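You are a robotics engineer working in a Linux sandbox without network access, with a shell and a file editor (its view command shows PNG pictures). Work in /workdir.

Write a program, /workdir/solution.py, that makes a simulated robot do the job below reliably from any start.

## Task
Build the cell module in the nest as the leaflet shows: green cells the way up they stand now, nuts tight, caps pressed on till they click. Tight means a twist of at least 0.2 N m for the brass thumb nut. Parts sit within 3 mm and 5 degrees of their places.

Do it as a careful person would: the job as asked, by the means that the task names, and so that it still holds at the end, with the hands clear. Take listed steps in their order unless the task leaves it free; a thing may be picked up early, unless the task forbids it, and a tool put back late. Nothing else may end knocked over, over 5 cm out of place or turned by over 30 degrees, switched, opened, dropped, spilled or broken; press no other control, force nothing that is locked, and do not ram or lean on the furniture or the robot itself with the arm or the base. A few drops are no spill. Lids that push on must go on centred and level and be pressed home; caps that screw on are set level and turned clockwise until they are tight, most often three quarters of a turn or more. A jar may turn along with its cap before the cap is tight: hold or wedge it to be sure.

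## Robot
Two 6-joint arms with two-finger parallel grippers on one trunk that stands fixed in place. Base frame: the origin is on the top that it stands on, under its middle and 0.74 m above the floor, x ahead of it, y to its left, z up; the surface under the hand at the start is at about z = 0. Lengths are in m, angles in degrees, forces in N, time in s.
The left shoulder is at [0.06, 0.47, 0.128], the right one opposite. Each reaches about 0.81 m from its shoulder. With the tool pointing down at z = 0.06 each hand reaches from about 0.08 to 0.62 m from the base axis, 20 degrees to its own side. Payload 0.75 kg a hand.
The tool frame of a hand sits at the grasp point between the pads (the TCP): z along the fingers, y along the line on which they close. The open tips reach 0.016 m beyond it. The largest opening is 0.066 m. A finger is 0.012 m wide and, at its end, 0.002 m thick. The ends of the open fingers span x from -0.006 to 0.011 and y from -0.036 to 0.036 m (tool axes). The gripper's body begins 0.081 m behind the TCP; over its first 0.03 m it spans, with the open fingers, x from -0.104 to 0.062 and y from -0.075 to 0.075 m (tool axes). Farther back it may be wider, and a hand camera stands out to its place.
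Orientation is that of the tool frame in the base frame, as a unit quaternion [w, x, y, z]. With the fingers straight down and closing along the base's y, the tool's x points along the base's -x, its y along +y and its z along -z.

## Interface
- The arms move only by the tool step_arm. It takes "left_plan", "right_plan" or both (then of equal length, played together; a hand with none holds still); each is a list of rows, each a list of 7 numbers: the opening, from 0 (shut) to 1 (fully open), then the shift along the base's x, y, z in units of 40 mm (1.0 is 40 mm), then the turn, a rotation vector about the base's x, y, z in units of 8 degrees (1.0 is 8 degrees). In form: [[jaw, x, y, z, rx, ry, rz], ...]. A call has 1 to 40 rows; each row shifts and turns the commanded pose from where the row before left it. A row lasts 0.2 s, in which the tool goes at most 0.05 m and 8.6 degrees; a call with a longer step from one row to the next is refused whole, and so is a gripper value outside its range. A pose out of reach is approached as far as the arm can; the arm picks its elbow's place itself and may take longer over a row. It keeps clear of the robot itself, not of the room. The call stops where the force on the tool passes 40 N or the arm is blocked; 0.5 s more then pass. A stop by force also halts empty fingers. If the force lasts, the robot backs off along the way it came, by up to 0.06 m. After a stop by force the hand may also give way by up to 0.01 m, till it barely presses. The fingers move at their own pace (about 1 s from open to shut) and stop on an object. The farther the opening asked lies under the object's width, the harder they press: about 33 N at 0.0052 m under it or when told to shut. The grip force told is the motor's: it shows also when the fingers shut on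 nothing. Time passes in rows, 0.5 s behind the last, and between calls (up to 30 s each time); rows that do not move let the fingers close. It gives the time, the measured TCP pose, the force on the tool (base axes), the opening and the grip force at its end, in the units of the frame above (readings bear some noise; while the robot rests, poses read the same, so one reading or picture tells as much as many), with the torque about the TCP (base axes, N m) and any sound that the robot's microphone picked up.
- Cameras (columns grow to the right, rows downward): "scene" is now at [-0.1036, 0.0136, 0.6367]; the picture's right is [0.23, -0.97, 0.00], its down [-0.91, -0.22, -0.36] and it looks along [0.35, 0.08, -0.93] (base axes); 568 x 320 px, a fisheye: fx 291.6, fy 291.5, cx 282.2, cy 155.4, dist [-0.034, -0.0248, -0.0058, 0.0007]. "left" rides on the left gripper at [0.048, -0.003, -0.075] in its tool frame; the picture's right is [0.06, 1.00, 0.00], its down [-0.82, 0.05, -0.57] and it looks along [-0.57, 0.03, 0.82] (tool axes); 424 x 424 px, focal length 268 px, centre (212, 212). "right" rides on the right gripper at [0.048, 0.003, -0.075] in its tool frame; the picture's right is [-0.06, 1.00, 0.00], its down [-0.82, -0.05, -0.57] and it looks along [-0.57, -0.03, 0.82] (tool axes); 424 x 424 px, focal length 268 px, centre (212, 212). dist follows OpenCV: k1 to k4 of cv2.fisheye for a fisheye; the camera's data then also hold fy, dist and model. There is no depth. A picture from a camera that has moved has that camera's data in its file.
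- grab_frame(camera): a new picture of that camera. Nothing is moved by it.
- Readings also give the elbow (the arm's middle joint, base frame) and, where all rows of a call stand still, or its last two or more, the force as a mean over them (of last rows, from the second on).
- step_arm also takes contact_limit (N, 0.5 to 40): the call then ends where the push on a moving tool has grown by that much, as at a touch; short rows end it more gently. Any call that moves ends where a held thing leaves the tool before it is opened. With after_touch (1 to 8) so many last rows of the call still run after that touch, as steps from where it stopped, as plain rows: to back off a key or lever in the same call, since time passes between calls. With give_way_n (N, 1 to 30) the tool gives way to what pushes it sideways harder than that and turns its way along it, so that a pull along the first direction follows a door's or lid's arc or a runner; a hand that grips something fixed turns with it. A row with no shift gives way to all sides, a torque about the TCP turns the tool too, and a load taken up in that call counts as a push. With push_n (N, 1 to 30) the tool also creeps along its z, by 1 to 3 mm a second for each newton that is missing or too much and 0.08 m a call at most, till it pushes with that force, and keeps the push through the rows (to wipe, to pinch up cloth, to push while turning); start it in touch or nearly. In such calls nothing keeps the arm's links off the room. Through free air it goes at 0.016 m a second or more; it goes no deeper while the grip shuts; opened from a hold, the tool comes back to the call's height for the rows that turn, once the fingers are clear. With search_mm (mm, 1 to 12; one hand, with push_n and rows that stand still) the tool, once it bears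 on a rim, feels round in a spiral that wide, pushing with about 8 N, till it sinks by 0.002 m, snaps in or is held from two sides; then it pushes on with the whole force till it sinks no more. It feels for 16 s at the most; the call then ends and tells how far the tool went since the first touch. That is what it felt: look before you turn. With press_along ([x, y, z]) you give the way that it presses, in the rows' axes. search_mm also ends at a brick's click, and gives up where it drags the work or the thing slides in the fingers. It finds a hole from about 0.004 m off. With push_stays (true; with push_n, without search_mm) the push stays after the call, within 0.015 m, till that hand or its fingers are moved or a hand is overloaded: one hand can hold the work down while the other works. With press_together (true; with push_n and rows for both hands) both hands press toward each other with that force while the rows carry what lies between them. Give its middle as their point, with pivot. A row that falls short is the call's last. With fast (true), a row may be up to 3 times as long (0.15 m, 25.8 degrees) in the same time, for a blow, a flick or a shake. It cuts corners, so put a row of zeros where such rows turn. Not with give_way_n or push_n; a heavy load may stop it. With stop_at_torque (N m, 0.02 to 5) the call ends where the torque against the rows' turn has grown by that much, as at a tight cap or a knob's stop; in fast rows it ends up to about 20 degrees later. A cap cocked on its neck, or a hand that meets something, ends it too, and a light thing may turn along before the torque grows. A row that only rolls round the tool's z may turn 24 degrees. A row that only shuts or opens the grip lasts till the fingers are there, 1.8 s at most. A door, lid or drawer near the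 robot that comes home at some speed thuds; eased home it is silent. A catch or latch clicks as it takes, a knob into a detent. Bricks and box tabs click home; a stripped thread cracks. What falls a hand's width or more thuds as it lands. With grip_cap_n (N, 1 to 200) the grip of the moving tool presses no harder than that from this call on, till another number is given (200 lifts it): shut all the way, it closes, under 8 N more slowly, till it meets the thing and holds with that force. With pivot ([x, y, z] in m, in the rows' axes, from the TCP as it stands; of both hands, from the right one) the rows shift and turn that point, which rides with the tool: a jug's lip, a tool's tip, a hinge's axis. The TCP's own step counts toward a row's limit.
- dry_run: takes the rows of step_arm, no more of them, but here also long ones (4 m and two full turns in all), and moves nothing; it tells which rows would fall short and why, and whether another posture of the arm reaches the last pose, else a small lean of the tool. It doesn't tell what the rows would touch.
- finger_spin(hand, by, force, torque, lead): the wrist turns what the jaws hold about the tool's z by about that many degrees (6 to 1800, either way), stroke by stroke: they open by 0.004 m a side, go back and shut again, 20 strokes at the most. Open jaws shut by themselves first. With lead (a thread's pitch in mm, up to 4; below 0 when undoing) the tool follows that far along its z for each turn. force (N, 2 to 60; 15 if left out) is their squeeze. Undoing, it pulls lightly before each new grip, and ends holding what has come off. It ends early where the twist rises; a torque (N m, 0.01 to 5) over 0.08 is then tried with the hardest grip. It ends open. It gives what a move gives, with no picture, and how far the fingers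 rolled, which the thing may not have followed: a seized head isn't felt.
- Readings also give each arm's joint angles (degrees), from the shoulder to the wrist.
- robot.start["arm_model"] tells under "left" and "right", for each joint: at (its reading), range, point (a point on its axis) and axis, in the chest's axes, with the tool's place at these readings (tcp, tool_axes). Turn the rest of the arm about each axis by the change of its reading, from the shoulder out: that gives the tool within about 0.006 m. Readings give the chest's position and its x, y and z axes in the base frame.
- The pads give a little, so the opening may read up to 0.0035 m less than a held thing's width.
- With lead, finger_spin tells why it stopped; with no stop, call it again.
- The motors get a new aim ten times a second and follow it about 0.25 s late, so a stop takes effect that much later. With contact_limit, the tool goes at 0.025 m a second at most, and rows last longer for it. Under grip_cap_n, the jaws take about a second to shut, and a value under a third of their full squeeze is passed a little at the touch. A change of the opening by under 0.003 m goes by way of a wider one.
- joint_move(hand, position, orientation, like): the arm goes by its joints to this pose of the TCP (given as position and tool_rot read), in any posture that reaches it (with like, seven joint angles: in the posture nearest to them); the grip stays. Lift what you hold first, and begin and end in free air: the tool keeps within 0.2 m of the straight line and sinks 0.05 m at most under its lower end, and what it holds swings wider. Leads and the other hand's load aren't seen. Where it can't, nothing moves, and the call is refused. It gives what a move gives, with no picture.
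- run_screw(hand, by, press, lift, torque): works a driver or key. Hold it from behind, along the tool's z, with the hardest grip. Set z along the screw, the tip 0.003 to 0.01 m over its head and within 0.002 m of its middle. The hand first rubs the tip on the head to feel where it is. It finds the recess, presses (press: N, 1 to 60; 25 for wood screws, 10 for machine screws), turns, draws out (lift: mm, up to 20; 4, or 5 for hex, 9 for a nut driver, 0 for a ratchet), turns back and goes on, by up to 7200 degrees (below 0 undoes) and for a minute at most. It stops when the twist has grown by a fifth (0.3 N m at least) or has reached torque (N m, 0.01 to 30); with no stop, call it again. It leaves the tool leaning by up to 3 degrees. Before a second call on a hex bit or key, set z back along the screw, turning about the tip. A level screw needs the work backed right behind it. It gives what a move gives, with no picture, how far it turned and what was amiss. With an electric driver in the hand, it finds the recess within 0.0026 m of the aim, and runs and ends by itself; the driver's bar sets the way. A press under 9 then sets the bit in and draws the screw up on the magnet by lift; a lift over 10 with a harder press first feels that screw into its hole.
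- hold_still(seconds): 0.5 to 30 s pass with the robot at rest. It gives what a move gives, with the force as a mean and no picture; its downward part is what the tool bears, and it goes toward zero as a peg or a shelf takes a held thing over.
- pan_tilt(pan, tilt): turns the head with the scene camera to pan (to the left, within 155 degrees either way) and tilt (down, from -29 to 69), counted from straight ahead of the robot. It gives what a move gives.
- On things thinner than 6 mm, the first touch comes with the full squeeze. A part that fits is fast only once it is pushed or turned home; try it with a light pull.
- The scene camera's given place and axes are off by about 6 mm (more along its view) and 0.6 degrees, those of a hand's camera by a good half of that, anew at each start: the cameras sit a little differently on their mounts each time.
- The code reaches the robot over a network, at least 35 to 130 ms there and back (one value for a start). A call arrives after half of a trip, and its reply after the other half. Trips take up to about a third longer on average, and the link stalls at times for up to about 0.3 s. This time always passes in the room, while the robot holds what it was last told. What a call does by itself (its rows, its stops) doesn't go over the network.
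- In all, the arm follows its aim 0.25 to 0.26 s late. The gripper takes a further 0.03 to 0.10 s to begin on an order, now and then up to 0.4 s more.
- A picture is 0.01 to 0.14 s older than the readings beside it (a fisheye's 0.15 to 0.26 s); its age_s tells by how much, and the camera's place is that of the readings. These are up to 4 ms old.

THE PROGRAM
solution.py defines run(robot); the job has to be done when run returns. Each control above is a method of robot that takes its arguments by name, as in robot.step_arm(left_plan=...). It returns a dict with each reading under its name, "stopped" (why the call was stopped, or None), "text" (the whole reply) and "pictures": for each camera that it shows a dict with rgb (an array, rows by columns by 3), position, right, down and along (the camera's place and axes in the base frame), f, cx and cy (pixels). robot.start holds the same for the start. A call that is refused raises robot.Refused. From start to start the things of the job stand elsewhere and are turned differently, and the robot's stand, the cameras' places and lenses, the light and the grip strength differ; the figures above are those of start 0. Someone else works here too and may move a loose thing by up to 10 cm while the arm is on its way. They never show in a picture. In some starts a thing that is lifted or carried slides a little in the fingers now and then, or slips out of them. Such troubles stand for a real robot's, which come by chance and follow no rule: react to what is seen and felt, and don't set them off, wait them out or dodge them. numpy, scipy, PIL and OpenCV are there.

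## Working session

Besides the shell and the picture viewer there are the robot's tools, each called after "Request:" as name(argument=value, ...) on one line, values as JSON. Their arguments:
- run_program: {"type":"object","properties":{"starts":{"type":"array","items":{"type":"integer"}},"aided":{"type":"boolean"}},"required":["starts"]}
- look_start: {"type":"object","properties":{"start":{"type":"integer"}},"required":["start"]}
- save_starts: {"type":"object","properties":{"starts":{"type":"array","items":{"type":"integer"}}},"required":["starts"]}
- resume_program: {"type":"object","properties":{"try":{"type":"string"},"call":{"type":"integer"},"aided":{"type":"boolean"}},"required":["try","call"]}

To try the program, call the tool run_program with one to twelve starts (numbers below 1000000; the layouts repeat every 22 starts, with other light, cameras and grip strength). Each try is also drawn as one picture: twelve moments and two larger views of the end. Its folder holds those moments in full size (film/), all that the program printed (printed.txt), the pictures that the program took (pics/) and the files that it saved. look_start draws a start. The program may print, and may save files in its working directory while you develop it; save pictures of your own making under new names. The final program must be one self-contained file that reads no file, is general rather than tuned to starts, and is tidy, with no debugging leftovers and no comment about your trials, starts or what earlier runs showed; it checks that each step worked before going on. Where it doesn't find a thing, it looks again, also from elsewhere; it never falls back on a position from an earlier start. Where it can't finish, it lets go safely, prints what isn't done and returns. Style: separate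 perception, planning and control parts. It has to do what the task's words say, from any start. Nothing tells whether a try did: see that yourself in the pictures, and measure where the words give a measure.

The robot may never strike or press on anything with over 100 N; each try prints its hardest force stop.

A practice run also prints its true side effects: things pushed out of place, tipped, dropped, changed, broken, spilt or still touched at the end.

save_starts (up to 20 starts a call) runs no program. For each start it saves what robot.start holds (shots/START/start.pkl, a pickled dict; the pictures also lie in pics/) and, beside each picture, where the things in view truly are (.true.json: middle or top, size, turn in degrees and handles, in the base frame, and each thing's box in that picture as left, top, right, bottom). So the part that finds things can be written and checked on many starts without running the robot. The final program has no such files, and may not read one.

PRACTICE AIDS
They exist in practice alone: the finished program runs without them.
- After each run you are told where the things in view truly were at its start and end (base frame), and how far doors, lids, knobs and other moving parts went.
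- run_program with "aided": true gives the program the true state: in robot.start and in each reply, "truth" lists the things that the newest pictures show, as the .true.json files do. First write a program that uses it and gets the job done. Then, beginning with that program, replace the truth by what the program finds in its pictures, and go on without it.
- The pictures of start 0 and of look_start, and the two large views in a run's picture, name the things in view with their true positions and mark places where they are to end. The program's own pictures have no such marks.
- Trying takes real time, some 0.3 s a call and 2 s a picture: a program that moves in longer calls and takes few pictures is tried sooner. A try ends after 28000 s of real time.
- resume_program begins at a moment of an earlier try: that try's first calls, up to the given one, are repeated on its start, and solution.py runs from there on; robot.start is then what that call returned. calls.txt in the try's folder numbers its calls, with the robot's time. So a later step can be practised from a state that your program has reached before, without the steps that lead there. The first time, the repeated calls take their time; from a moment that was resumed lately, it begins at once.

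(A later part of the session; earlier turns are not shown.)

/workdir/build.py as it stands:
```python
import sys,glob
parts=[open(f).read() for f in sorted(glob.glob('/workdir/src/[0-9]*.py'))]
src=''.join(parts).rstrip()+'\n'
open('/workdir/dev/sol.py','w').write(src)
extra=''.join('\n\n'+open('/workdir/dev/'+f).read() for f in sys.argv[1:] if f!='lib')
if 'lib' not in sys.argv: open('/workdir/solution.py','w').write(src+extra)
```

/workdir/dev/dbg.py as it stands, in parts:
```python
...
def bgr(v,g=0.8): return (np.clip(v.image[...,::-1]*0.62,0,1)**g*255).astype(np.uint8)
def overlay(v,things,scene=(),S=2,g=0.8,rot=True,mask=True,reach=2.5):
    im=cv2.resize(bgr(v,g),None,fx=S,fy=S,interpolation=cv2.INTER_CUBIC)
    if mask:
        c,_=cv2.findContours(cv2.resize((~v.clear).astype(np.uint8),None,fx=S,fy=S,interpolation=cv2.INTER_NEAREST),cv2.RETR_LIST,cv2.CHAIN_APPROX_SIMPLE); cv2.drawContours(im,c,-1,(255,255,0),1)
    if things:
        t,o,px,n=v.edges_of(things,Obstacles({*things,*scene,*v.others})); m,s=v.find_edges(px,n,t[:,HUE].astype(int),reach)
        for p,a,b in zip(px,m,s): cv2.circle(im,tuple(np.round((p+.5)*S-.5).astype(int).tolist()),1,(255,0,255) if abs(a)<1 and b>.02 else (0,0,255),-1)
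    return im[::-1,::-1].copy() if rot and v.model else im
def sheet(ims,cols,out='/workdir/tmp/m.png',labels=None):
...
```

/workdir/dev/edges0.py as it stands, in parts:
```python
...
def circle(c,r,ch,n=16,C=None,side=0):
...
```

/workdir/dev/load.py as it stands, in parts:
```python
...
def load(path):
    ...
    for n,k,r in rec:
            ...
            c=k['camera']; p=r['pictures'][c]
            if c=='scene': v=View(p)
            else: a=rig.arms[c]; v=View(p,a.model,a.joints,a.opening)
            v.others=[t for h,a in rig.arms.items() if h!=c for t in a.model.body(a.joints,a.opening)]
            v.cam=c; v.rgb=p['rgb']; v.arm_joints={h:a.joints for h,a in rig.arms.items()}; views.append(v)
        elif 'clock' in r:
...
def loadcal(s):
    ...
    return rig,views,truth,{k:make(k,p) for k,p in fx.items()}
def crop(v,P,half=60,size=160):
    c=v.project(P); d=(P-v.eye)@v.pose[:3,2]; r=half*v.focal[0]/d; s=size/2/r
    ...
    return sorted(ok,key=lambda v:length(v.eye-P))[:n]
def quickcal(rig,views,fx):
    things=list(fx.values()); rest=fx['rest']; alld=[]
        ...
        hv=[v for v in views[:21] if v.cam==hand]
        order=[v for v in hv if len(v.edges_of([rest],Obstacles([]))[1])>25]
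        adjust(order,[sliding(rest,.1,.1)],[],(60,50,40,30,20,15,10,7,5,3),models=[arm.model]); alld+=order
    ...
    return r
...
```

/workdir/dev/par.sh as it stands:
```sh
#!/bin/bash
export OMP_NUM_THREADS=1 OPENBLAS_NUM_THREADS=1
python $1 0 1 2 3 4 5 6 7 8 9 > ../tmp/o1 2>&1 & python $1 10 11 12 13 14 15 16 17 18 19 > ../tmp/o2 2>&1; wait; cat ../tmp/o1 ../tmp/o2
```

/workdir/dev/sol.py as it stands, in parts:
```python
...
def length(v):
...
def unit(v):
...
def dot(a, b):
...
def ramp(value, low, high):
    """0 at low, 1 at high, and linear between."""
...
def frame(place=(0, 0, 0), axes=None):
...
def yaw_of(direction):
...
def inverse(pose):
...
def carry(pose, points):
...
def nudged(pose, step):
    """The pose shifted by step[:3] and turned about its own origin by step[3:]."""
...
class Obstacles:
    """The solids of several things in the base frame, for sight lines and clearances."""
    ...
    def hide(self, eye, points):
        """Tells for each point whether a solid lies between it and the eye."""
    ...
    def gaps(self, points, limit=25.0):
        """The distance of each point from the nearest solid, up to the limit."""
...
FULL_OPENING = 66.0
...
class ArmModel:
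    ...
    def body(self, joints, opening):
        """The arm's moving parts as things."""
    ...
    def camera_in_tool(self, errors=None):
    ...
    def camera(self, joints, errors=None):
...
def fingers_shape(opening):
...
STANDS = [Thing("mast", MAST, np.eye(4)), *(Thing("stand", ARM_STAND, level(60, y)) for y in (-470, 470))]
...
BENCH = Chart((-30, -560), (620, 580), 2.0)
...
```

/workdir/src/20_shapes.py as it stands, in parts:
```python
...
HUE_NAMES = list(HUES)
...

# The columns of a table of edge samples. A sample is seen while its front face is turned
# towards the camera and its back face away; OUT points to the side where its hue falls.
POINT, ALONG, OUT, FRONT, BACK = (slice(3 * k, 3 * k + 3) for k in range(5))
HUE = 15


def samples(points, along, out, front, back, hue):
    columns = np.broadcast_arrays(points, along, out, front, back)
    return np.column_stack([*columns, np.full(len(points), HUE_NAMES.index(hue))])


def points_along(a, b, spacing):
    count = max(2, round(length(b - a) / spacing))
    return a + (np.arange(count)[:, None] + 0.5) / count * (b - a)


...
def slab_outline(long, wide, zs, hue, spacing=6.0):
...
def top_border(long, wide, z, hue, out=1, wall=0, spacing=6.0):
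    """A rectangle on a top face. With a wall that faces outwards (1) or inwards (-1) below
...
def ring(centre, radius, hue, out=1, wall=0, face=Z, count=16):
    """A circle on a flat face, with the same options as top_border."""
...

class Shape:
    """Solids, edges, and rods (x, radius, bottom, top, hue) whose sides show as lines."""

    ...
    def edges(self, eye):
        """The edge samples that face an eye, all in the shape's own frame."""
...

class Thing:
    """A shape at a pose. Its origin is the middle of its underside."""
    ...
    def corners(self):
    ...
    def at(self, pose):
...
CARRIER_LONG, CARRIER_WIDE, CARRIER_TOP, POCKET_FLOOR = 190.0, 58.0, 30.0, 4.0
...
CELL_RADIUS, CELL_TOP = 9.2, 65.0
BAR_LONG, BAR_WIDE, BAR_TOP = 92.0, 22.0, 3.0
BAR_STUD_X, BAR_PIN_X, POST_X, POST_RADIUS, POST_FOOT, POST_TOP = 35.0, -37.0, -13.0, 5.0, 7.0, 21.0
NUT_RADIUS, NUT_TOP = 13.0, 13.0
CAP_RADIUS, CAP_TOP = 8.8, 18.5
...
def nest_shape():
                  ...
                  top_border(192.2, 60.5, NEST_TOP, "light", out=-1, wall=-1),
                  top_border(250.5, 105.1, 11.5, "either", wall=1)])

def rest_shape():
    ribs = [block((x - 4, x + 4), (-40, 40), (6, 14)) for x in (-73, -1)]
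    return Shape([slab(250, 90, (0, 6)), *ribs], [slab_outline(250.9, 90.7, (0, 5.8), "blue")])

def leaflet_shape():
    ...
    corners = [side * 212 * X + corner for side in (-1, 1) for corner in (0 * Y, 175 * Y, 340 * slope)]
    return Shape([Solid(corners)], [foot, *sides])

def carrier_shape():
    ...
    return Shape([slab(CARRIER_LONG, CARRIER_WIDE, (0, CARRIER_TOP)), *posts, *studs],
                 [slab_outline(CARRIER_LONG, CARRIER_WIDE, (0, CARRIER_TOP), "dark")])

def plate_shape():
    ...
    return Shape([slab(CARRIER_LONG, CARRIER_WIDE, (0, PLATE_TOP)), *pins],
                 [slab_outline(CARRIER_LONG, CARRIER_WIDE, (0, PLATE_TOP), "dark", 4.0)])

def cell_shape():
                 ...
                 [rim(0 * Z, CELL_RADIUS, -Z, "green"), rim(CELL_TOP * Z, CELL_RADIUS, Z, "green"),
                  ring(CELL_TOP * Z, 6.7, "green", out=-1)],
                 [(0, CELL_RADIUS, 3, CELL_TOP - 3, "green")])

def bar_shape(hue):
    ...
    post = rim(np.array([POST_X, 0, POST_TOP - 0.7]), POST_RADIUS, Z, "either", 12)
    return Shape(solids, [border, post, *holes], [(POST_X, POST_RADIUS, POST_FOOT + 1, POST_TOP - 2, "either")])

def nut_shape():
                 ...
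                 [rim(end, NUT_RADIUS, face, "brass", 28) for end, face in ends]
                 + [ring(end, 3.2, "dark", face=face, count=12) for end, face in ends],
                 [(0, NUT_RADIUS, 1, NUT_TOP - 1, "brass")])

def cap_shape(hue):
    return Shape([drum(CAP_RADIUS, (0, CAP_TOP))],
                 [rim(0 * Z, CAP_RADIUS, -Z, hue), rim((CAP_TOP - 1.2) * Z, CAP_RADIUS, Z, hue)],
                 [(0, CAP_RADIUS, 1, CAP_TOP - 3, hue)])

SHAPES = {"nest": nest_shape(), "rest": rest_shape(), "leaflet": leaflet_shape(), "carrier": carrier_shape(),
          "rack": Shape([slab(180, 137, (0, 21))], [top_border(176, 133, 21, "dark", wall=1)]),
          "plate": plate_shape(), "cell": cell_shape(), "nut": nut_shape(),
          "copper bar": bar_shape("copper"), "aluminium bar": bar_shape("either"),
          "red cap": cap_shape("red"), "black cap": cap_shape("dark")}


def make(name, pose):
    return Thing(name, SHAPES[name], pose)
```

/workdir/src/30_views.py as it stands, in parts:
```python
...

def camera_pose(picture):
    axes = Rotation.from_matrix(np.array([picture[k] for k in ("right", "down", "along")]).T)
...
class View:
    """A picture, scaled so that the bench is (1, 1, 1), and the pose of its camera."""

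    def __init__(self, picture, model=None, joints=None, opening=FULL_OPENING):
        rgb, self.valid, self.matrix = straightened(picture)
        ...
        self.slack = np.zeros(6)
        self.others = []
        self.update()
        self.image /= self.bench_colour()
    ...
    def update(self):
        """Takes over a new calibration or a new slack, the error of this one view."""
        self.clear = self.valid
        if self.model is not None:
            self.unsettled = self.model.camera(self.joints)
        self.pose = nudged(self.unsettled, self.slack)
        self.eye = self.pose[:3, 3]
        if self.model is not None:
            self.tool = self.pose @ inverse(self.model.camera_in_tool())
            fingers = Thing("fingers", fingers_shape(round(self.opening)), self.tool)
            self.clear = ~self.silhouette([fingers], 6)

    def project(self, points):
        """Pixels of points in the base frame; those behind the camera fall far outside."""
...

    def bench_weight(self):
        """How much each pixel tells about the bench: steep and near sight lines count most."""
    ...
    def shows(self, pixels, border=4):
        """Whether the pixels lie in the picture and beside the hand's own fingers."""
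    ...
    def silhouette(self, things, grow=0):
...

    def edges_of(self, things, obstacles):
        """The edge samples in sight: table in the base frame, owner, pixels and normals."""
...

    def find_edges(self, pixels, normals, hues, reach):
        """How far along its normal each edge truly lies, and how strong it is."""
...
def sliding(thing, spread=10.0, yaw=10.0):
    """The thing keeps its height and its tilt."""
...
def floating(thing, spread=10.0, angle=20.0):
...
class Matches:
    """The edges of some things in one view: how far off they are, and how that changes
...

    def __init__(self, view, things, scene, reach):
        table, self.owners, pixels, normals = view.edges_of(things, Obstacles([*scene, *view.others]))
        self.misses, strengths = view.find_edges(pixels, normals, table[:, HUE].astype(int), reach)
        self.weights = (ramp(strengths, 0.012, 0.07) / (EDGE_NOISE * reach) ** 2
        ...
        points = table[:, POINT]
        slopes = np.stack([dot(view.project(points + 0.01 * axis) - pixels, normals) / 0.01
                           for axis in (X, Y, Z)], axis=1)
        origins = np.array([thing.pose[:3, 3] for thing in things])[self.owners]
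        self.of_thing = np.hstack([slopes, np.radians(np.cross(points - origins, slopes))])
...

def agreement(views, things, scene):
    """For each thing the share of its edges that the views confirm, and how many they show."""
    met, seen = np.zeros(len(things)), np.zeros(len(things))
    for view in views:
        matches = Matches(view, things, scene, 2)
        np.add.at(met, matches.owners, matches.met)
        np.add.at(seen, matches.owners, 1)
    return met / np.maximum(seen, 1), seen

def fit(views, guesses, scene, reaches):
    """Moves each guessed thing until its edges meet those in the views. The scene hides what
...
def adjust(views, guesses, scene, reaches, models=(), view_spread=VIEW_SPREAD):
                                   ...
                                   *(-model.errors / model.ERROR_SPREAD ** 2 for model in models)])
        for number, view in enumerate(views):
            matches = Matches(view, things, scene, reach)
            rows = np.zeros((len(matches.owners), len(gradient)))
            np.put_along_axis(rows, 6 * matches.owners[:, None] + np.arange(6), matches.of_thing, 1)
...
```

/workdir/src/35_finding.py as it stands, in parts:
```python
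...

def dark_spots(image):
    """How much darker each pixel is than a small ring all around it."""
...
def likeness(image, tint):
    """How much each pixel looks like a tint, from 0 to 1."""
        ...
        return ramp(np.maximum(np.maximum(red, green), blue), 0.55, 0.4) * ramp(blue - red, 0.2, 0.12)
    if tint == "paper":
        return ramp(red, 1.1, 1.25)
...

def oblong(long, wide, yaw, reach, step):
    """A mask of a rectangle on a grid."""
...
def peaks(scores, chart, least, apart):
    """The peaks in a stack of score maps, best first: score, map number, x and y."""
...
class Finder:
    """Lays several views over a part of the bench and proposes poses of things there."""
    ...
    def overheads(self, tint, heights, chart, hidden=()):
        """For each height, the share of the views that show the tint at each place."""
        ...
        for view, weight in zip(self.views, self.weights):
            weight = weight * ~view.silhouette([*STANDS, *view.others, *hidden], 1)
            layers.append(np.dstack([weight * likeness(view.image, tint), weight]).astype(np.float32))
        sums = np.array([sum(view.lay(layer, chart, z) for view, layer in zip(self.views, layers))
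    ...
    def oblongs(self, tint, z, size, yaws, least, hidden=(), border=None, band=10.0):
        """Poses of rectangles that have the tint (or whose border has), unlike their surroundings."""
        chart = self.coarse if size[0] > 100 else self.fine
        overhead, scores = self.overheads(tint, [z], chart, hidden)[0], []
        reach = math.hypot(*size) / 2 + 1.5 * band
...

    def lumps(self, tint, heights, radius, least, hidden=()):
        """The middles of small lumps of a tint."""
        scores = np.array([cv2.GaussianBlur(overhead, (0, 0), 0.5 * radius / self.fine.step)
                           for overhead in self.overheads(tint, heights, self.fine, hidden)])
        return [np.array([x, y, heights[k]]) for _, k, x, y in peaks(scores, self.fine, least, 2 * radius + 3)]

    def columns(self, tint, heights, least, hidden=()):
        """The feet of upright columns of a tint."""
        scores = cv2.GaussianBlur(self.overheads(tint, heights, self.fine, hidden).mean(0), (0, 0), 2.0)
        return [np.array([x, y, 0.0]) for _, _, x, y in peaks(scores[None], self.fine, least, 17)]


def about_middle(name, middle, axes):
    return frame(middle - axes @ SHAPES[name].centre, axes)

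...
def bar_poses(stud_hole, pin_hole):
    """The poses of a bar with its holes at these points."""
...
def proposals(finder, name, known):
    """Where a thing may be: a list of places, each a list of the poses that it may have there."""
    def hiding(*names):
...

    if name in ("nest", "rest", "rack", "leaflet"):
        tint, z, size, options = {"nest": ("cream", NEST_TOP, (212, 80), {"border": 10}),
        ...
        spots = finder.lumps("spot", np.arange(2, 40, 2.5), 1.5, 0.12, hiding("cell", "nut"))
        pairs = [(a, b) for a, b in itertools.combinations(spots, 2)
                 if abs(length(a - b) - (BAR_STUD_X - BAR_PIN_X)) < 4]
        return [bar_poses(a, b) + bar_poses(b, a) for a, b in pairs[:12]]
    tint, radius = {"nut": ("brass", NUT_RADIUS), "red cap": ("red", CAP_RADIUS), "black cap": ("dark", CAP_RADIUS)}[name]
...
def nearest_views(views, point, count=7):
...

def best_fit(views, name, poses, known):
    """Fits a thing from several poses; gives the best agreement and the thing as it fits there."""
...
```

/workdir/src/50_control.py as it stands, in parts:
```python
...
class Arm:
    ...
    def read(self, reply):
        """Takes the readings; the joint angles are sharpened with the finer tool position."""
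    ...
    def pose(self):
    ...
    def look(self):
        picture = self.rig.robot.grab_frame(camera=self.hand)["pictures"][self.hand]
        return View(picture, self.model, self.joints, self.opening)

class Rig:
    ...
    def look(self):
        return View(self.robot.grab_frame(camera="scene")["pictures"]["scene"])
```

```bash
cd /workdir && python - <<'E'
s=open('src/20_shapes.py').read()
old=s[s.index('# The columns of a table'):s.index('def points_along')]
new='''# The columns of a table of edge samples. A sample is seen while its front face is turned
# towards the camera and its back face away; OUT points to the side where its hue falls.
# A sample with a RADIUS lies on a rod's axis and stands for the rod's left or right side.
POINT, ALONG, OUT, FRONT, BACK = (slice(3 * k, 3 * k + 3) for k in range(5))
HUE, RADIUS, OWNER = 15, 16, 17


def samples(points, along, out, front, back, hue, radius=0.0):
    columns = np.broadcast_arrays(points, along, out, front, back)
    return np.column_stack([*columns, np.tile((HUE_NAMES.index(hue), radius, 0), (len(points), 1))])


'''
s=s.replace(old,new)
old=s[s.index('class Shape:'):s.index('class Thing:')]
new='''def rod(x, radius, zs, hue, spacing=3.0):
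    """The two sides of an upright cylinder."""
    points = points_along(np.array([x, 0, zs[0]]), np.array([x, 0, zs[1]]), spacing)
    return np.vstack([samples(points, Z, Z, Z, Z, hue, side * radius) for side in (-1, 1)])


class Shape:
    """Convex solids, a table of edge samples, and the tint by which the thing is known."""

    def __init__(self, solids, edges=(), tint=None):
        self.solids, self.tint = solids, tint
        self.edges = np.vstack([np.zeros((0, OWNER + 1)), *edges])
        self.planes = np.array([solid.planes for solid in solids])
        self.centres = np.array([solid.centre for solid in solids])
        self.radii = np.array([solid.radius for solid in solids])
        self.corners = np.vstack([solid.corners for solid in solids])
        self.centre = self.centres[0]


'''
s=s.replace(old,new)
s=s.replace('''top_border(250.5, 105.1, 11.5, "either", wall=1)])''','''top_border(250.5, 105.1, 11.5, "either", wall=1)], "grey")''')
s=s.replace('''(0, 5.8), "blue")])''','''(0, 5.8), "blue")], "blue")''')
s=s.replace('''[foot, *sides])''','''[foot, *sides], "grey")''')
s=s.replace('''(0, CARRIER_TOP), "dark")])''','''(0, CARRIER_TOP), "dark")], "dark")''')
s=s.replace('''"dark", 4.0)])''','''"dark", 4.0)], "dark")''')
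s=s.replace('''ring(CELL_TOP * Z, 6.7, "green", out=-1)],
                 [(0, CELL_RADIUS, 3, CELL_TOP - 3, "green")])''','''ring(CELL_TOP * Z, 6.7, "green", out=-1), rod(0, CELL_RADIUS, (3, CELL_TOP - 3), "green")], "green")''')
s=s.replace('''[border, post, *holes], [(POST_X, POST_RADIUS, POST_FOOT + 1, POST_TOP - 2, "either")])''','''[border, *holes, post, rod(POST_X, POST_RADIUS, (POST_FOOT + 1, POST_TOP - 2), "either")],
                 "grey" if hue == "either" else hue)''')
s=s.replace('''count=12) for end, face in ends],
                 [(0, NUT_RADIUS, 1, NUT_TOP - 1, "brass")])''','''count=12) for end, face in ends]
                 + [rod(0, NUT_RADIUS, (1, NUT_TOP - 1), "brass")], "brass")''')
s=s.replace('''CAP_RADIUS, Z, hue)],
                 [(0, CAP_RADIUS, 1, CAP_TOP - 3, hue)])''','''CAP_RADIUS, Z, hue),
                  rod(0, CAP_RADIUS, (1, CAP_TOP - 3), hue, 2.0)], hue)''')
s=s.replace('''21, "dark", wall=1)]),''','''21, "dark", wall=1)], "dark"),''')
s+='''def edge_table(things):
    """The edge samples of several things in the base frame."""
    tables = []
    for number, thing in enumerate(things):
        table = thing.shape.edges.copy()
        table[:, :HUE] = (table[:, :HUE].reshape(-1, 3) @ thing.pose[:3, :3].T).reshape(-1, HUE)
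        table[:, POINT] += thing.pose[:3, 3]
        table[:, OWNER] = number
        tables.append(table)
    return np.vstack(tables)


def facing_edges(table, eye):
    """The samples of a table that are turned towards an eye."""
    sight = eye - table[:, POINT]
    facing = (dot(sight, table[:, FRONT]) > 0.08 * length(sight)) & (dot(sight, table[:, BACK]) < 0)
    towards = sight - dot(sight, table[:, ALONG])[:, None] * table[:, ALONG]
    rods = (table[:, RADIUS] != 0) & (length(towards) > np.maximum(0.12 * length(sight), 1.3 * np.abs(table[:, RADIUS])))
    sides, towards = table[rods], towards[rods]
    share = sides[:, RADIUS, None] / length(towards)[:, None]
    sideways = np.sign(share) * np.cross(sides[:, ALONG], unit(towards))
    sides[:, OUT] = np.abs(share) * unit(towards) + np.sqrt(1 - share ** 2) * sideways
    sides[:, POINT] += np.abs(sides[:, RADIUS, None]) * sides[:, OUT]
    return np.vstack([table[facing], sides])


'''
open('src/20_shapes.py','w').write(s)

s=open('src/30_views.py').read()
old=s[s.index('    def edges_of('):s.index('    def find_edges')]
new='''    def edges_in_sight(self, table, obstacles):
        """The edge samples that this view shows, with their pixels and outward normals."""
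        table = facing_edges(table, self.eye)
        table = table[self.shows(self.project(table[:, POINT]))]
        table = table[~obstacles.hide(self.eye, table[:, POINT])]
        across = np.cross(table[:, ALONG], table[:, POINT] - self.eye)
        across *= np.where(dot(across, table[:, OUT]) < 0, -1, 1)[:, None]
        return table, self.project(table[:, POINT]), unit((across @ self.pose[:3, :3])[:, :2])

'''
s=s.replace(old,new)
s=s.replace('''    def __init__(self, view, things, scene, reach):
        table, self.owners, pixels, normals = view.edges_of(things, Obstacles([*scene, *view.others]))
''','''    def __init__(self, view, things, table, obstacles, reach):
        table, pixels, normals = view.edges_in_sight(table, obstacles)
        self.owners = table[:, OWNER].astype(int)
''')
s=s.replace('''        slopes = np.stack([dot(view.project(points + 0.01 * axis) - pixels, normals) / 0.01
                           for axis in (X, Y, Z)], axis=1)
''','''        slopes = dot(view.project(points + 0.01 * np.eye(3)[:, None]) - pixels, normals).T / 0.01
''')
s=s.replace('''def agreement(views''','''def all_matches(views, things, scene, reach):
    table, obstacles = edge_table(things), Obstacles([*scene, *(thing for thing in views[0].others if False)])
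    return [Matches(view, things, table, obstacles, reach) for view in views]


def agreement(views'''.replace("[*scene, *(thing for thing in views[0].others if False)]","scene"))
s=s.replace('''    for view in views:
        matches = Matches(view, things, scene, 2)
        np.add.at(met, matches.owners, matches.met)
        np.add.at(seen, matches.owners, 1)''','''    for matches in all_matches(views, things, scene, 2):
        met += np.bincount(matches.owners, matches.met, len(things))
        seen += np.bincount(matches.owners, minlength=len(things))''')
s=s.replace('''        for view in views:
            matches = Matches(view, things, scene, reach)
            weighted = matches.of_thing * matches.weights[:, None]
            np.add.at(normal, matches.owners, weighted[:, :, None] * matches.of_thing[:, None])
            np.add.at(gradient, matches.owners, weighted * matches.misses[:, None])''','''        for matches in all_matches(views, things, scene, reach):
            weights = (np.arange(len(things))[:, None] == matches.owners) * matches.weights
            weighted = weights[:, None] * matches.of_thing.T
            normal += weighted @ matches.of_thing
            gradient += weighted @ matches.misses''')
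s=s.replace('''        for number, view in enumerate(views):
            matches = Matches(view, things, scene, reach)
''','''        for number, (view, matches) in enumerate(zip(views, all_matches(views, things, scene, reach))):
''')
# the other arm is masked like the own fingers
s=s.replace('''    def __init__(self, picture, model=None, joints=None, opening=FULL_OPENING):''','''    def __init__(self, picture, others, model=None, joints=None, opening=FULL_OPENING):''')
s=s.replace("        self.others = []\n","        self.others = others\n")
old=s[s.index('        self.clear = self.valid'):s.index('    def project')]
new='''        if self.model is not None:
            self.unsettled = self.model.camera(self.joints)
        self.pose = nudged(self.unsettled, self.slack)
        self.eye = self.pose[:3, 3]
        self.clear = self.valid & ~self.silhouette(self.others, 2)
        if self.model is not None:
            self.tool = self.pose @ inverse(self.model.camera_in_tool())
            self.clear &= ~self.silhouette([Thing("fingers", fingers_shape(round(self.opening)), self.tool)], 3)

'''
s=s.replace(old,new)
open('src/30_views.py','w').write(s)

s=open('src/35_finding.py').read()
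s=s.replace("[*STANDS, *view.others, *hidden]","[*STANDS, *hidden]")
s=s.replace('''    if tint == "paper":''','''    if tint == "grey":
        return ramp(green, 0.45, 0.6) * ramp(np.abs(red - blue) / green, 0.3, 0.2)
    if tint == "paper":''')
s=s.replace("        chart = self.coarse if size[0] > 100 else self.fine\n","        chart = self.coarse\n")
old=s[s.index('    def lumps('):s.index('def about_middle')]
new='''    def lumps(self, tint, heights, radius, least, hidden=()):
        """The middles of small lumps of a tint."""
        chart = self.fine if radius < 5 else self.coarse
        scores = np.array([cv2.GaussianBlur(overhead, (0, 0), 0.5 * radius / chart.step)
                           for overhead in self.overheads(tint, heights, chart, hidden)])
        return [np.array([x, y, heights[k]]) for _, k, x, y in peaks(scores, chart, least, 2 * radius + 3)]

    def columns(self, tint, heights, least, hidden=()):
        """The feet of upright columns of a tint."""
        scores = cv2.GaussianBlur(self.overheads(tint, heights, self.coarse, hidden).mean(0), (0, 0), 1.0)
        return [np.array([x, y, 0.0]) for _, _, x, y in peaks(scores[None], self.coarse, least, 17)]


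'''
s=s.replace(old,new)
open('src/35_finding.py','w').write(s)
s=open('src/50_control.py').read()
s=s.replace("return View(picture, self.model,","return View(picture, self.rig.bodies(self), self.model,")
s=s.replace('''        return View(self.robot.grab_frame(camera="scene")["pictures"]["scene"])''','''        return View(self.robot.grab_frame(camera="scene")["pictures"]["scene"], self.bodies())

    def bodies(self, but=None):
        return [part for arm in self.arms.values() if arm is not but
                for part in arm.model.body(arm.joints, arm.opening)]''')
open('src/50_control.py','w').write(s)
s=open('dev/load.py').read()
s=s.replace("v=View(p)","v=View(p,rig.bodies())").replace("View(p,a.model","View(p,rig.bodies(a),a.model")
s=s.replace("v.others=[t for h,a in rig.arms.items() if h!=c for t in a.model.body(a.joints,a.opening)]\n            ","")
s=s.replace("len(v.edges_of([rest],Obstacles([]))[1])","len(v.edges_in_sight(edge_table([rest]),Obstacles([]))[1])")
open('dev/load.py','w').write(s)
s=open('dev/dbg.py').read()
s=s.replace("t,o,px,n=v.edges_of(things,Obstacles({*things,*scene,*v.others}))","t,px,n=v.edges_in_sight(edge_table(things),Obstacles([*things,*scene]))")
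s+='''
def zoom(v,things,scene=(),half=60,size=240,g=0.7,P=None,dots=True):
    P=things[0].centre if P is None else P
    c=v.project(P); d=(P-v.eye)@v.pose[:3,2]; s=size/2/(half*v.matrix[0,0]/d); sg=-1 if v.model else 1
    M=np.array([[sg*s,0,size/2-sg*s*c[0]],[0,sg*s,size/2-sg*s*c[1]]])
    im=bgr(v,g); im[~v.clear]=im[~v.clear]//2+np.uint8([40,20,0]); im=cv2.warpAffine(im,M,(size,size),flags=cv2.INTER_CUBIC)
    if things and dots:
        t,px,n=v.edges_in_sight(edge_table(things),Obstacles([*things,*scene])); m,st=v.find_edges(px,n,t[:,HUE].astype(int),2)
        for p,a,b in zip(px@M[:,:2].T+M[:,2],m,st): cv2.circle(im,tuple(np.round(p).astype(int).tolist()),1,(255,0,255) if abs(a)<.9 and b>.02 else (0,0,255),-1)
    return im
'''
open('dev/dbg.py','w').write(s)
E
python build.py lib; cd dev; cat > f4.py <<'E'
from load import *
ims=[]
for s in (0,10,13):
    rig,views,truth,fx=loadcal(s)
    known=[make(*k) for k in pickle.load(open('../tmp/found%d.pkl'%s,'rb')) if k[0] in('rack','leaflet')]
    F=Finder(views[1:]); pr=proposals(F,'carrier',known); print([(p[0][:2,3],round(yaw_of(p[0][:3,0]))) for p in pr],[(u['centre'],u['yaw']) for u in truth if 'black' in u['name']])
    for p in pr[:2]:
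        sc,t=best_fit(views[1:],'carrier',p,known); print(sc,t.pose[:3,3],t.tilt)
        nv=nearest_views(views[1:],t.centre); ims+=[zoom(v,[t],known,half=125,size=300) for v in (nv*3)[:3]]
    ims+=[zoom(v,[known[1]],half=125,size=300) for v in nearest_views(views[1:],known[1].centre)[:6]] if s==0 else []
sheet(ims,6)
E
python f4.py
```

```text
[(array([ 398., -356.]), 76), (array([  86., -216.]), 80), (array([ 414., -300.]), 76), (array([ 386., -412.]), 76), (array([  98., -160.]), 76)] [([0.093, -0.21, 0.042], 77.0), ([0.398, -0.355, 0.009], 76.0)]
0.4527788736013566 [ 399.64 -357.27   -1.79] 1.4818298904318032Traceback (most recent call last):
  File "/workdir/dev/f4.py", line 9, in <module>
    nv=nearest_views(views[1:],t.centre); ims+=[zoom(v,[t],known,half=125,size=300) for v in (nv*3)[:3]]
TypeError: nearest_views() missing 1 required positional argument: 'n'
```

View /workdir/tmp/m.png

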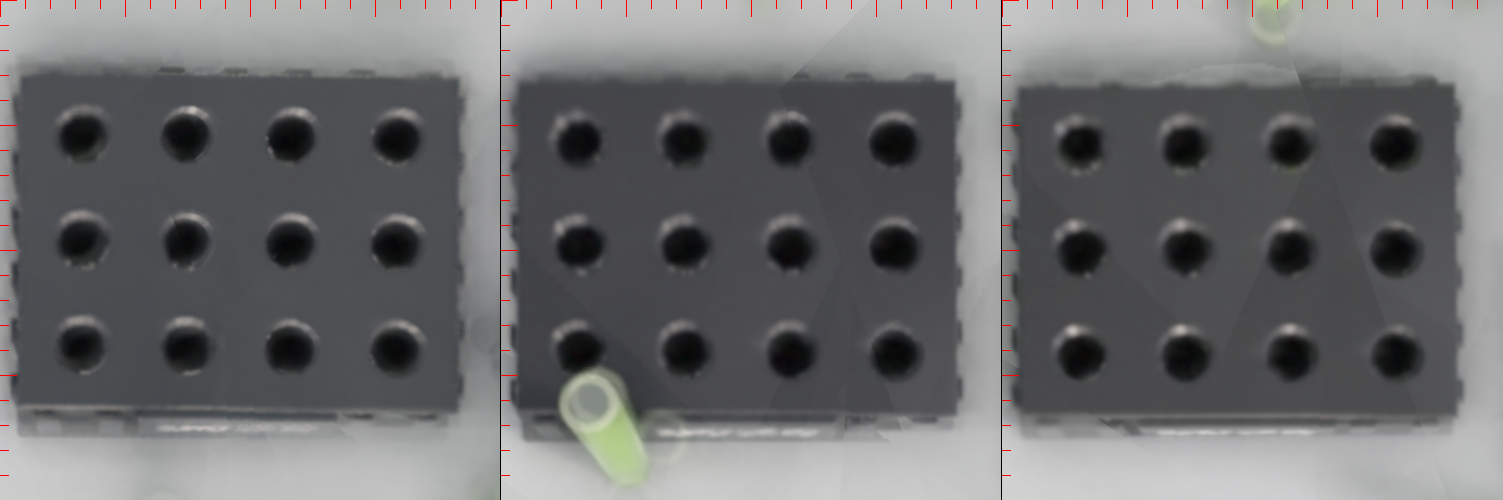

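```bash
cd /workdir/dev; python - <<'E'
s=open('load.py').read()
a=s.index('def crop('); b=s.index('def quickcal')
open('load.py','w').write(s[:a]+s[b:])
E
python f4.py
```

```text
[(array([ 398., -356.]), 76), (array([  86., -216.]), 80), (array([ 414., -300.]), 76), (array([ 386., -412.]), 76), (array([  98., -160.]), 76)] [([0.093, -0.21, 0.042], 77.0), ([0.398, -0.355, 0.009], 76.0)]
0.4527788736013566 [ 399.64 -357.27   -1.79] 1.4818298904318032
0.27894804659654093 [  88.65 -213.31   -1.82] 2.1018457905917773
[(array([ 342., -336.]), 160), (array([ 102., -272.]), 76), (array([ 398., -356.]), 160), (array([ 286., -320.]), 164)] [([0.107, -0.285, 0.042], -101.0), ([0.344, -0.339, 0.009], -19.0)]
0.3601211704827937 [ 343.17 -337.86    2.07] 5.99478546748979
0.2272977400362934 [ 101.33 -272.88   -3.4 ] 4.076932220432899
[(array([ 446., -268.]), 60), (array([ 178., -200.]), 84), (array([ 474., -216.]), 60), (array([ 418., -320.]), 60)] [([0.172, -0.195, 0.042], -89.0), ([0.454, -0.264, 0.009], 60.0)]
0.5385681530878362 [ 448.56 -266.35   -0.78] 1.4105738580681533
0.33016051135375385 [ 175.73 -197.96    0.78] 3.1080202992252097
```

View /workdir/tmp/m.png

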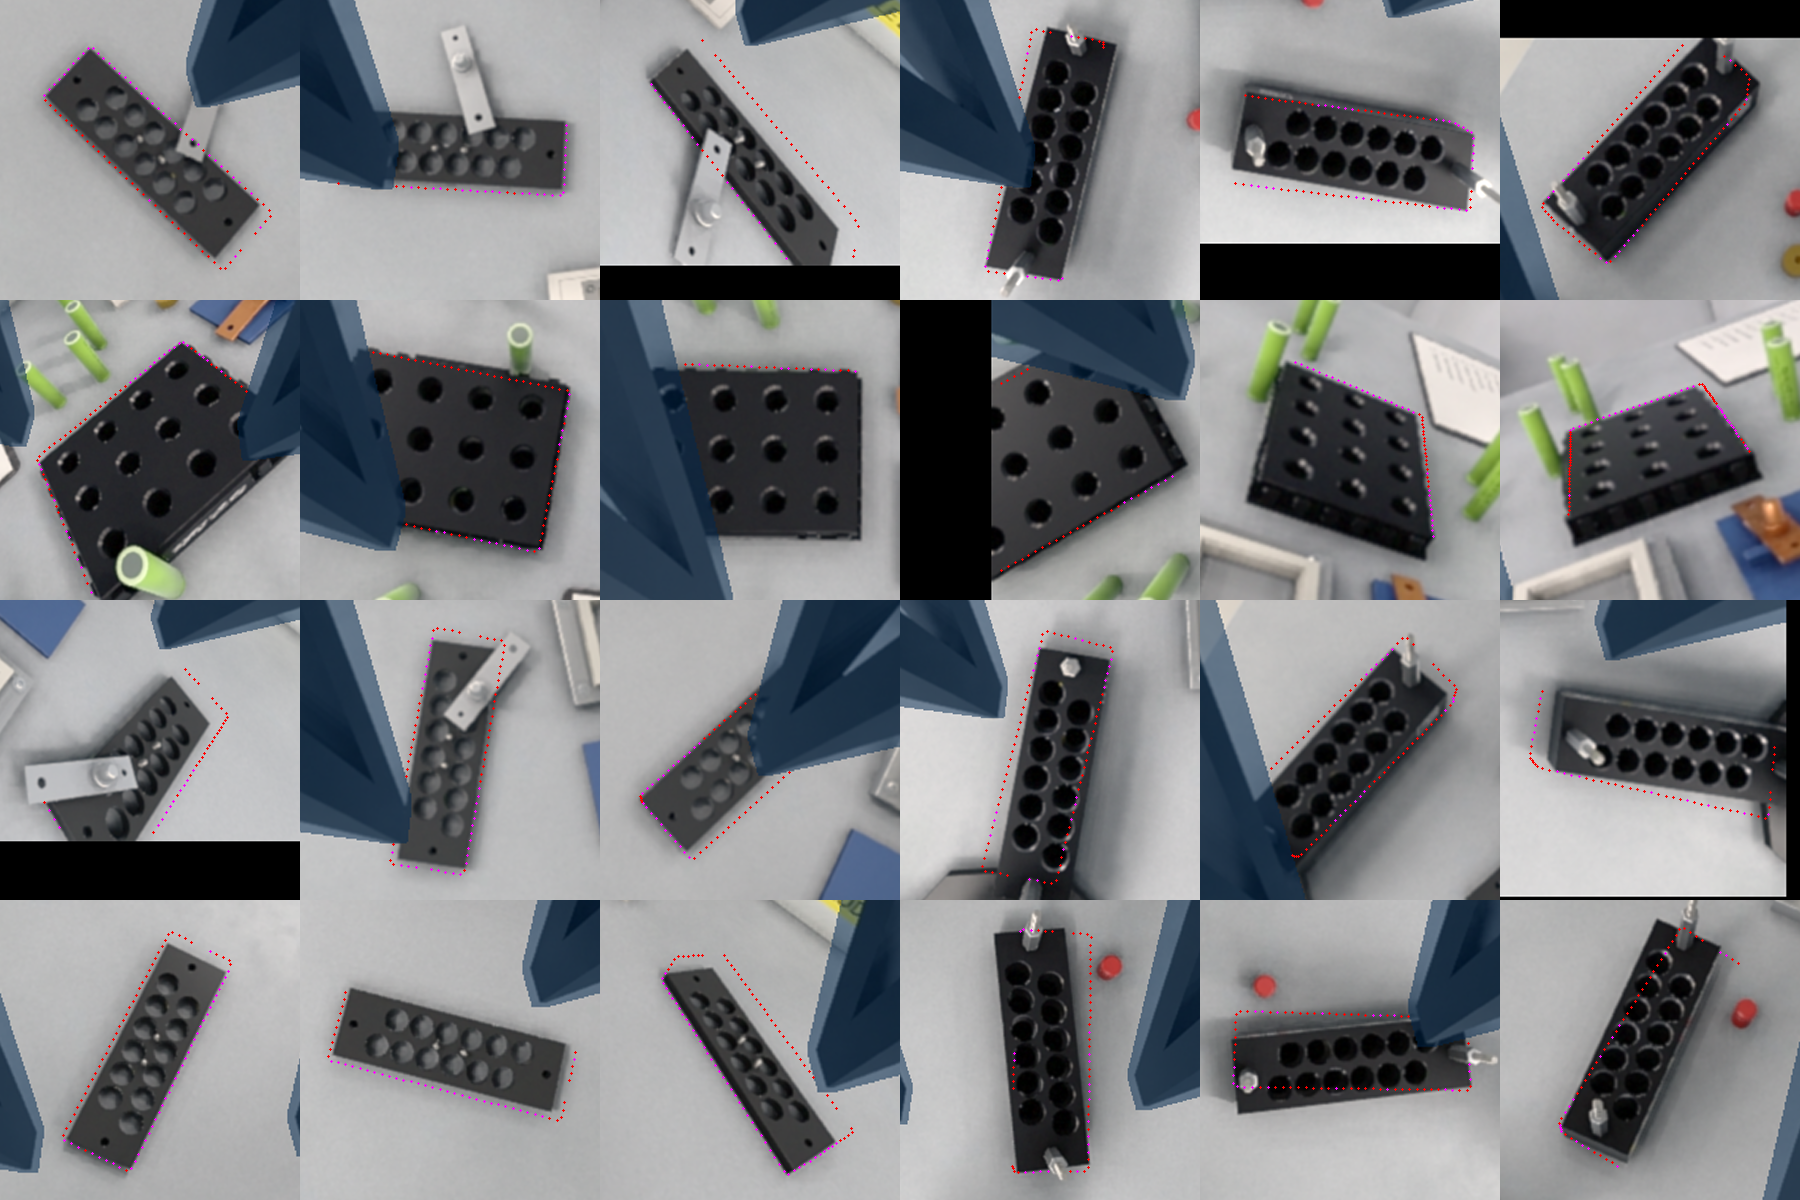

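```bash
cd /workdir && python - <<'E'
s=open('src/20_shapes.py').read()
s=s.replace('''[top_border(176, 133, 21, "dark", wall=1)], "dark"),''','''[slab_outline(178, 135, (0, 20.5), "dark")], "dark"),''')
open('src/20_shapes.py','w').write(s)

s=open('src/35_finding.py').read()
# likeness moves before View, so that a view can keep its tints
a=s.index('def dark_spots'); b=s.index('def oblong(')
tints=s[a:b]; s=s[:a]+s[b:]
s=s.replace("likeness(view.image, tint)","view.tinted(tint)")
s=s.replace('''        return [bar_poses(a, b) + bar_poses(b, a) for a, b in pairs[:12]]''','''        places = [bar_poses(a, b) + bar_poses(b, a) for a, b in pairs[:6]]
        if name == "copper bar":
            for z in (5, 17):
                for pose in finder.oblongs("copper", z, (88, 18), np.arange(0, 180, 10.0), 0.3, hiding(), band=6)[:1]:
                    a, b = carry(pose, [(36, 0, z), (-36, 0, z)])
                    places.append(bar_poses(a, b) + bar_poses(b, a))
        return places''')
s=s.replace('''pairs = [(a, b) for a, b in itertools.combinations(spots, 2)
''','''pairs = [(a, b) for number, a in enumerate(spots) for b in spots[:number]
''')
a=s.index('def best_fit')
s=s[:a]+'''def filling(views, thing, tint, points, obstacles):
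    """How well the views show a tint at some points of a thing."""
    points, values = carry(thing.pose, points), [[0.5]]
    for view in views:
        pixels = view.project(points)
        columns, rows = pixels[view.shows(pixels) & ~obstacles.hide(view.eye, points)].round().astype(int).T
        values.append(view.tinted(tint)[rows, columns])
    return np.concatenate(values).mean()


def credibility(views, things, scene):
    """How well the views bear out each of the things, from 0 to 1."""
    obstacles = Obstacles(scene)
    shares, seen = agreement(views, things, scene)
    scores = shares * seen / (seen + 10)
    for number, thing in enumerate(things):
        body = thing.shape.solids[0]
        inside = np.vstack([body.centre + share * (body.corners - body.centre) for share in (0.3, 0.7)])
        scores[number] *= ramp(filling(views, thing, thing.shape.tint, inside, obstacles), 0, 0.7)
        if thing.name == "aluminium bar":
            holes = [(x, 0, BAR_TOP) for x in (BAR_STUD_X, BAR_PIN_X)]
            scores[number] *= ramp(min(filling(views, thing, "spot", [hole], obstacles) for hole in holes), -0.2, 0.6)
    return scores


def plausible(thing, scene):
    """Whether a thing is neither sunk into the bench nor inside another. Cells fit into holes."""
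    others = [other for other in scene if thing.name != "cell" or other.name not in ("rack", "carrier", "plate")]
    return (thing.corners[:, 2].min() > -5
            and Obstacles(others).gaps(carry(thing.pose, thing.shape.centres)).min() > -1.5)


def best_fit(views, name, poses, scene):
    """Fits a thing from several poses; gives the best credibility and the thing as it fits there."""
    things = [make(name, pose) for pose in poses]
    views = nearest_views(views, things[0].centre)
    if things[0].shape.radii[0] > 60:
        fit(views, [sliding(thing) for thing in things], scene, (24, 16, 10, 6))
    guesses = [sliding(thing) if name in FIXTURES else floating(thing, 4, 15) for thing in things]
    fit(views, guesses, scene, (7, 5, 3, 2, 2))
    scores = credibility(views, things, scene) * [plausible(thing, scene) for thing in things]
    scores *= [1 - 0.15 * ramp(thing.tilt, 30, 150) for thing in things]
    return scores.max(), things[scores.argmax()]


def recognise(finder, name, known):
    """The things of a name that the views show besides the known ones, best first."""
    fits = [best_fit(finder.views, name, poses, known) for poses in proposals(finder, name, known)]
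    found = []
    for score, thing in sorted(fits, key=lambda entry: -entry[0]):
        thing.score = score
        if plausible(thing, found):
            found.append(thing)
    return found


'''
s=s.replace('if name in ("nest", "rest", "rack", "leaflet"):','if name in FIXTURES:')
open('src/35_finding.py','w').write(s)
s=open('src/30_views.py').read()
s=s.replace("def camera_pose(",tints+"def camera_pose(")
s=s.replace("        self.others = others\n","        self.others, self.tints = others, {}\n")
s=s.replace("    def bench_weight(self):",'''    def tinted(self, tint):
        if tint not in self.tints:
            self.tints[tint] = likeness(self.image, tint)
        return self.tints[tint]

    def bench_weight(self):''')
open('src/30_views.py','w').write(s)
s=open('src/20_shapes.py').read()
s=s.replace('''def make(name''','''FIXTURES = ("nest", "rest", "rack", "leaflet")


def make(name''').replace('cap_shape("dark")}\n\n\nFIX','cap_shape("dark")}\nFIX')
open('src/20_shapes.py','w').write(s)
E
python build.py lib; cd dev; ./par.sh f2.py
```

```text
0 26s leafl 0.83|0.00 [260. -37.]; rack 0.41|0.10; carri 0.77|0.00; plate 0.88|0.00; cell 0.53|0.14; nut 0.65|0.00; red c 0.69|0.00 t2; coppe 0.85|0.42 t9; alumi 0.81|0.25 t8; black 0.81|0.26 t1
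1 22s leafl 0.80|0.00 [264. -89.]; rack 0.40|0.14; carri 0.52|0.28 ERR328; plate 0.29|0.00 ERR326; cell 0.53|0.09; nut 0.72|0.00; red c 0.69|0.00 t1; coppe 0.87|0.72 t2; alumi 0.88|0.28 t9; black 0.37|0.36 t84
2 23s leafl 0.52|0.00 [282. -44.]; rack 0.49|0.15; carri 0.78|0.45; plate 0.78|0.00; cell 0.61|0.11; nut 0.57|0.00; red c 0.72|0.00 t9; coppe 0.84|0.00 t1; alumi 0.84|0.26 t1; black 0.87|0.40 t2
3 21s leafl 0.61|0.00 [260. -32.]; rack 0.40|0.12; carri 0.85|0.44; plate 0.91|0.00; cell 0.42|0.12; nut 0.71|0.00; red c 0.72|0.00 t2; coppe 0.87|0.01 t3; alumi 0.88|0.26 t11; black 0.84|0.33 t2
4 19s leafl 0.70|0.00 [ 285. -104.]; rack 0.38|0.08; carri 0.90|0.55; plate 0.96|0.00; cell 0.57|0.20; nut 0.70|0.00; red c 0.65|0.06 t1; coppe 0.76|0.01 t11; alumi 0.90|0.19 t3; black 0.78|0.44 t88
5 19s leafl 0.56|0.00 [277. -42.]; rack 0.38|0.07; carri 0.89|0.24; plate 0.71|0.00; cell 0.59|0.26 ERR8; nut 0.63|0.00; red c 0.56|0.00 t3; coppe 0.79|0.33 t7; alumi 0.69|0.30 t11; black 0.62|0.37 t6
6 21s leafl 0.61|0.00 [265. -35.]; rack 0.39|0.09; carri 0.82|0.50; plate 0.85|0.00; cell 0.54|0.11; nut 0.67|0.00; red c 0.77|0.00 t3; coppe 0.79|0.00 t3; alumi 0.88|0.29 t7; black 0.63|0.40 t95
7 22s leafl 0.66|0.00 [270. -53.]; rack 0.38|0.15; carri 0.85|0.51; plate 0.89|0.00; cell 0.57|0.14; nut 0.65|0.00; red c 0.72|0.00 t5; coppe 0.70|0.37 t50; alumi 0.85|0.18 t11; black 0.81|0.33 t3
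8 21s leafl 0.53|0.00 [235. -25.]; rack 0.46|0.13; carri 0.88|0.55; plate 0.90|0.00; cell 0.45|0.13; nut 0.50|0.00; red c 0.66|0.00 t2; coppe 0.84|0.57 t25; alumi 0.70|0.20 t0; black 0.81|0.37 t3
9 21s leafl 0.62|0.00 [ 273. -161.]; rack 0.42|0.18; carri 0.80|0.48; plate 0.71|0.00; cell 0.51|0.25; nut 0.71|0.00; red c 0.72|0.00 t2; coppe 0.79|0.50 t7; alumi 0.82|0.26 t1; black 0.79|0.38 t3
10 27s leafl 0.42|0.00 [272.  -5.]; rack 0.44|0.09; carri 0.72|0.27; plate 0.79|0.00; cell 0.51|0.15; nut 0.54|0.00; red c 0.70|0.00 t4; coppe 0.82|0.65 t7; alumi 0.80|0.30 t1; black 0.84|0.32 t2
11 24s leafl 0.39|0.00 [270. -93.]; rack 0.51|0.11; carri 0.70|0.45; plate 0.80|0.00; cell 0.37|0.19 ERR10; nut 0.64|0.00; red c 0.58|0.00 t4; coppe 0.79|0.00 ERR8 t13; alumi 0.85|0.31 ERR8 t1; black 0.72|0.38 t3
12 24s leafl 0.68|0.00 [285.   1.]; rack 0.45|0.06; carri 0.88|0.34; plate 0.73|0.00; cell 0.45|0.20; nut 0.64|0.00; red c 0.65|0.00 t3; coppe 0.85|0.01 t15; alumi 0.81|0.30 t3; black 0.79|0.32 t3
13 24s leafl 0.57|0.00 [282.  28.]; rack 0.48|0.17; carri 0.93|0.55; plate 0.96|0.00; cell 0.59|0.20; nut 0.66|0.00; red c 0.71|0.00 t2; coppe 0.84|0.00 t14; alumi 0.80|0.24 t1; black 0.83|0.36 t3
14 19s leafl 0.46|0.00 [ 258. -113.]; rack 0.42|0.15; carri 0.80|0.29; plate 0.77|0.00; cell 0.57|0.11; nut 0.57|0.00; red c 0.42|0.00 t6; coppe 0.82|0.00 t22; alumi 0.87|0.22 t0; black 0.83|0.41 t2
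15 19s leafl 0.53|0.00 [268.  52.]; rack 0.45|0.13; carri 0.91|0.50; plate 0.85|0.00; cell 0.50|0.10; nut 0.75|0.00; red c 0.84|0.00 t2; coppe 0.80|0.01 t37; alumi 0.87|0.30 t2; black 0.62|0.42 t1
16 24s leafl 0.70|0.00 [280. -35.]; rack 0.57|0.29; carri 0.90|0.45 ERR7; plate 0.87|0.00; cell 0.61|0.33; nut 0.67|0.00; red c 0.68|0.00 t5; coppe 0.84|0.62 t12; alumi 0.85|0.20 t0; black 0.85|0.31 t1
17 25s leafl 0.73|0.00 [263. -25.]; rack 0.58|0.10; carri 0.86|0.45; plate 0.66|0.00 ERR8; cell 0.54|0.18; nut 0.57|0.00; red c 0.64|0.00 t5; coppe 0.82|0.33 t4; alumi 0.23|0.03 ERR133 t34; black 0.87|0.43 t3
18 20s leafl 0.74|0.00 [254.  -1.]; rack 0.39|0.07; carri 0.83|0.47; plate 0.85|0.00; cell 0.48|0.32; nut 0.65|0.00; red c 0.72|0.00 t5; coppe 0.87|0.00 t2; alumi 0.86|0.15 t0; black 0.81|0.50 t3
19 21s leafl 0.38|0.00 [262. -11.]; rack 0.30|0.14; carri 0.76|0.33 ERR7; plate 0.77|0.00; cell 0.53|0.51 ERR30; nut 0.49|0.00; red c 0.83|0.00 t2; coppe 0.88|0.00 t4; alumi 0.76|0.29 t3; black 0.82|0.43 t2
```

```bash
cd /workdir/dev; cat > f4.py <<'E'
from load import *
ims=[]
rig,views,truth,fx=loadcal(1)
known=[*STANDS]+[make(*k) for k in pickle.load(open('../tmp/found1.pkl','rb')) if k[0] in('rack','leaflet')]
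F=Finder(views[1:]); pr=proposals(F,'carrier',known); print([(p[0][:2,3],round(yaw_of(p[0][:3,0]))) for p in pr],[(u['centre'],u['yaw']) for u in truth if 'black' in u['name']])
for p in pr[1:2]:
    sc,t=best_fit(views[1:],'carrier',p,known); print(sc,t.pose[:3,3],t.tilt)
    nv=nearest_views(views[1:],t.centre); ims+=[zoom(v,[t],known,half=125,size=300) for v in (nv*6)[:5]]
ims.append((np.clip(F.overheads('dark',[15],BENCH)[0][::-1,::-1][26:,271:],0,1)*255).astype(np.uint8))
rig,views,truth,fx=loadcal(19)
known=[*STANDS]+[make(*k) for k in pickle.load(open('../tmp/found19.pkl','rb')) if k[0] in('rack','leaflet')]
f=recognise(Finder(views[1:]),'cell',known); T=np.array([u['centre'] for u in truth if 'green' in u['name']])*1000
for t in f[:15]:
    e=length(t.centre-T).min(); print('%.2f'%t.score,t.centre,round(t.tilt),round(e))
    if e>10 and t.score>.4: ims+=[zoom(v,[t],known,half=70,size=300) for v in (nearest_views(views[1:],t.centre)*3)[:3]]
sheet(ims,6)
E
python f4.py
```

```text
[(array([ 338., -380.]), 128), (array([ 302., -336.]), 128), (array([ 142., -108.]), 148), (array([ 374., -428.]), 128)] [([0.143, -0.121, 0.042], 132.0), ([0.342, -0.382, 0.009], -52.0)]
0.3223550944760381 [ 304.84 -340.15   -0.03] 1.537826050619999
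0.73 [ 56.11 205.16  31.28] 1 7
0.70 [ -9.9  113.32  16.69] 79 30
0.69 [ -5.04 107.39  30.61] 13 18
0.67 [366.82 -42.46  31.32] 1 7
0.62 [321.5   41.92  31.67] 0 9
0.62 [109.68  43.94  32.77] 0 7
0.61 [ 6.66 95.33 31.39] 3 7
0.60 [160.01 279.67  31.69] 1 8
0.58 [256.95 337.39  31.63] 1 9
0.55 [ 71.87 107.1   31.25] 2 9
0.53 [108.37 307.78  32.2 ] 2 8
0.53 [423.08 161.55  31.78] 1 8
0.51 [218.66 256.86  31.77] 1 8
0.50 [310.3  179.82  32.3 ] 0 9
0.28 [18.33 83.19 29.95] 7 19
```

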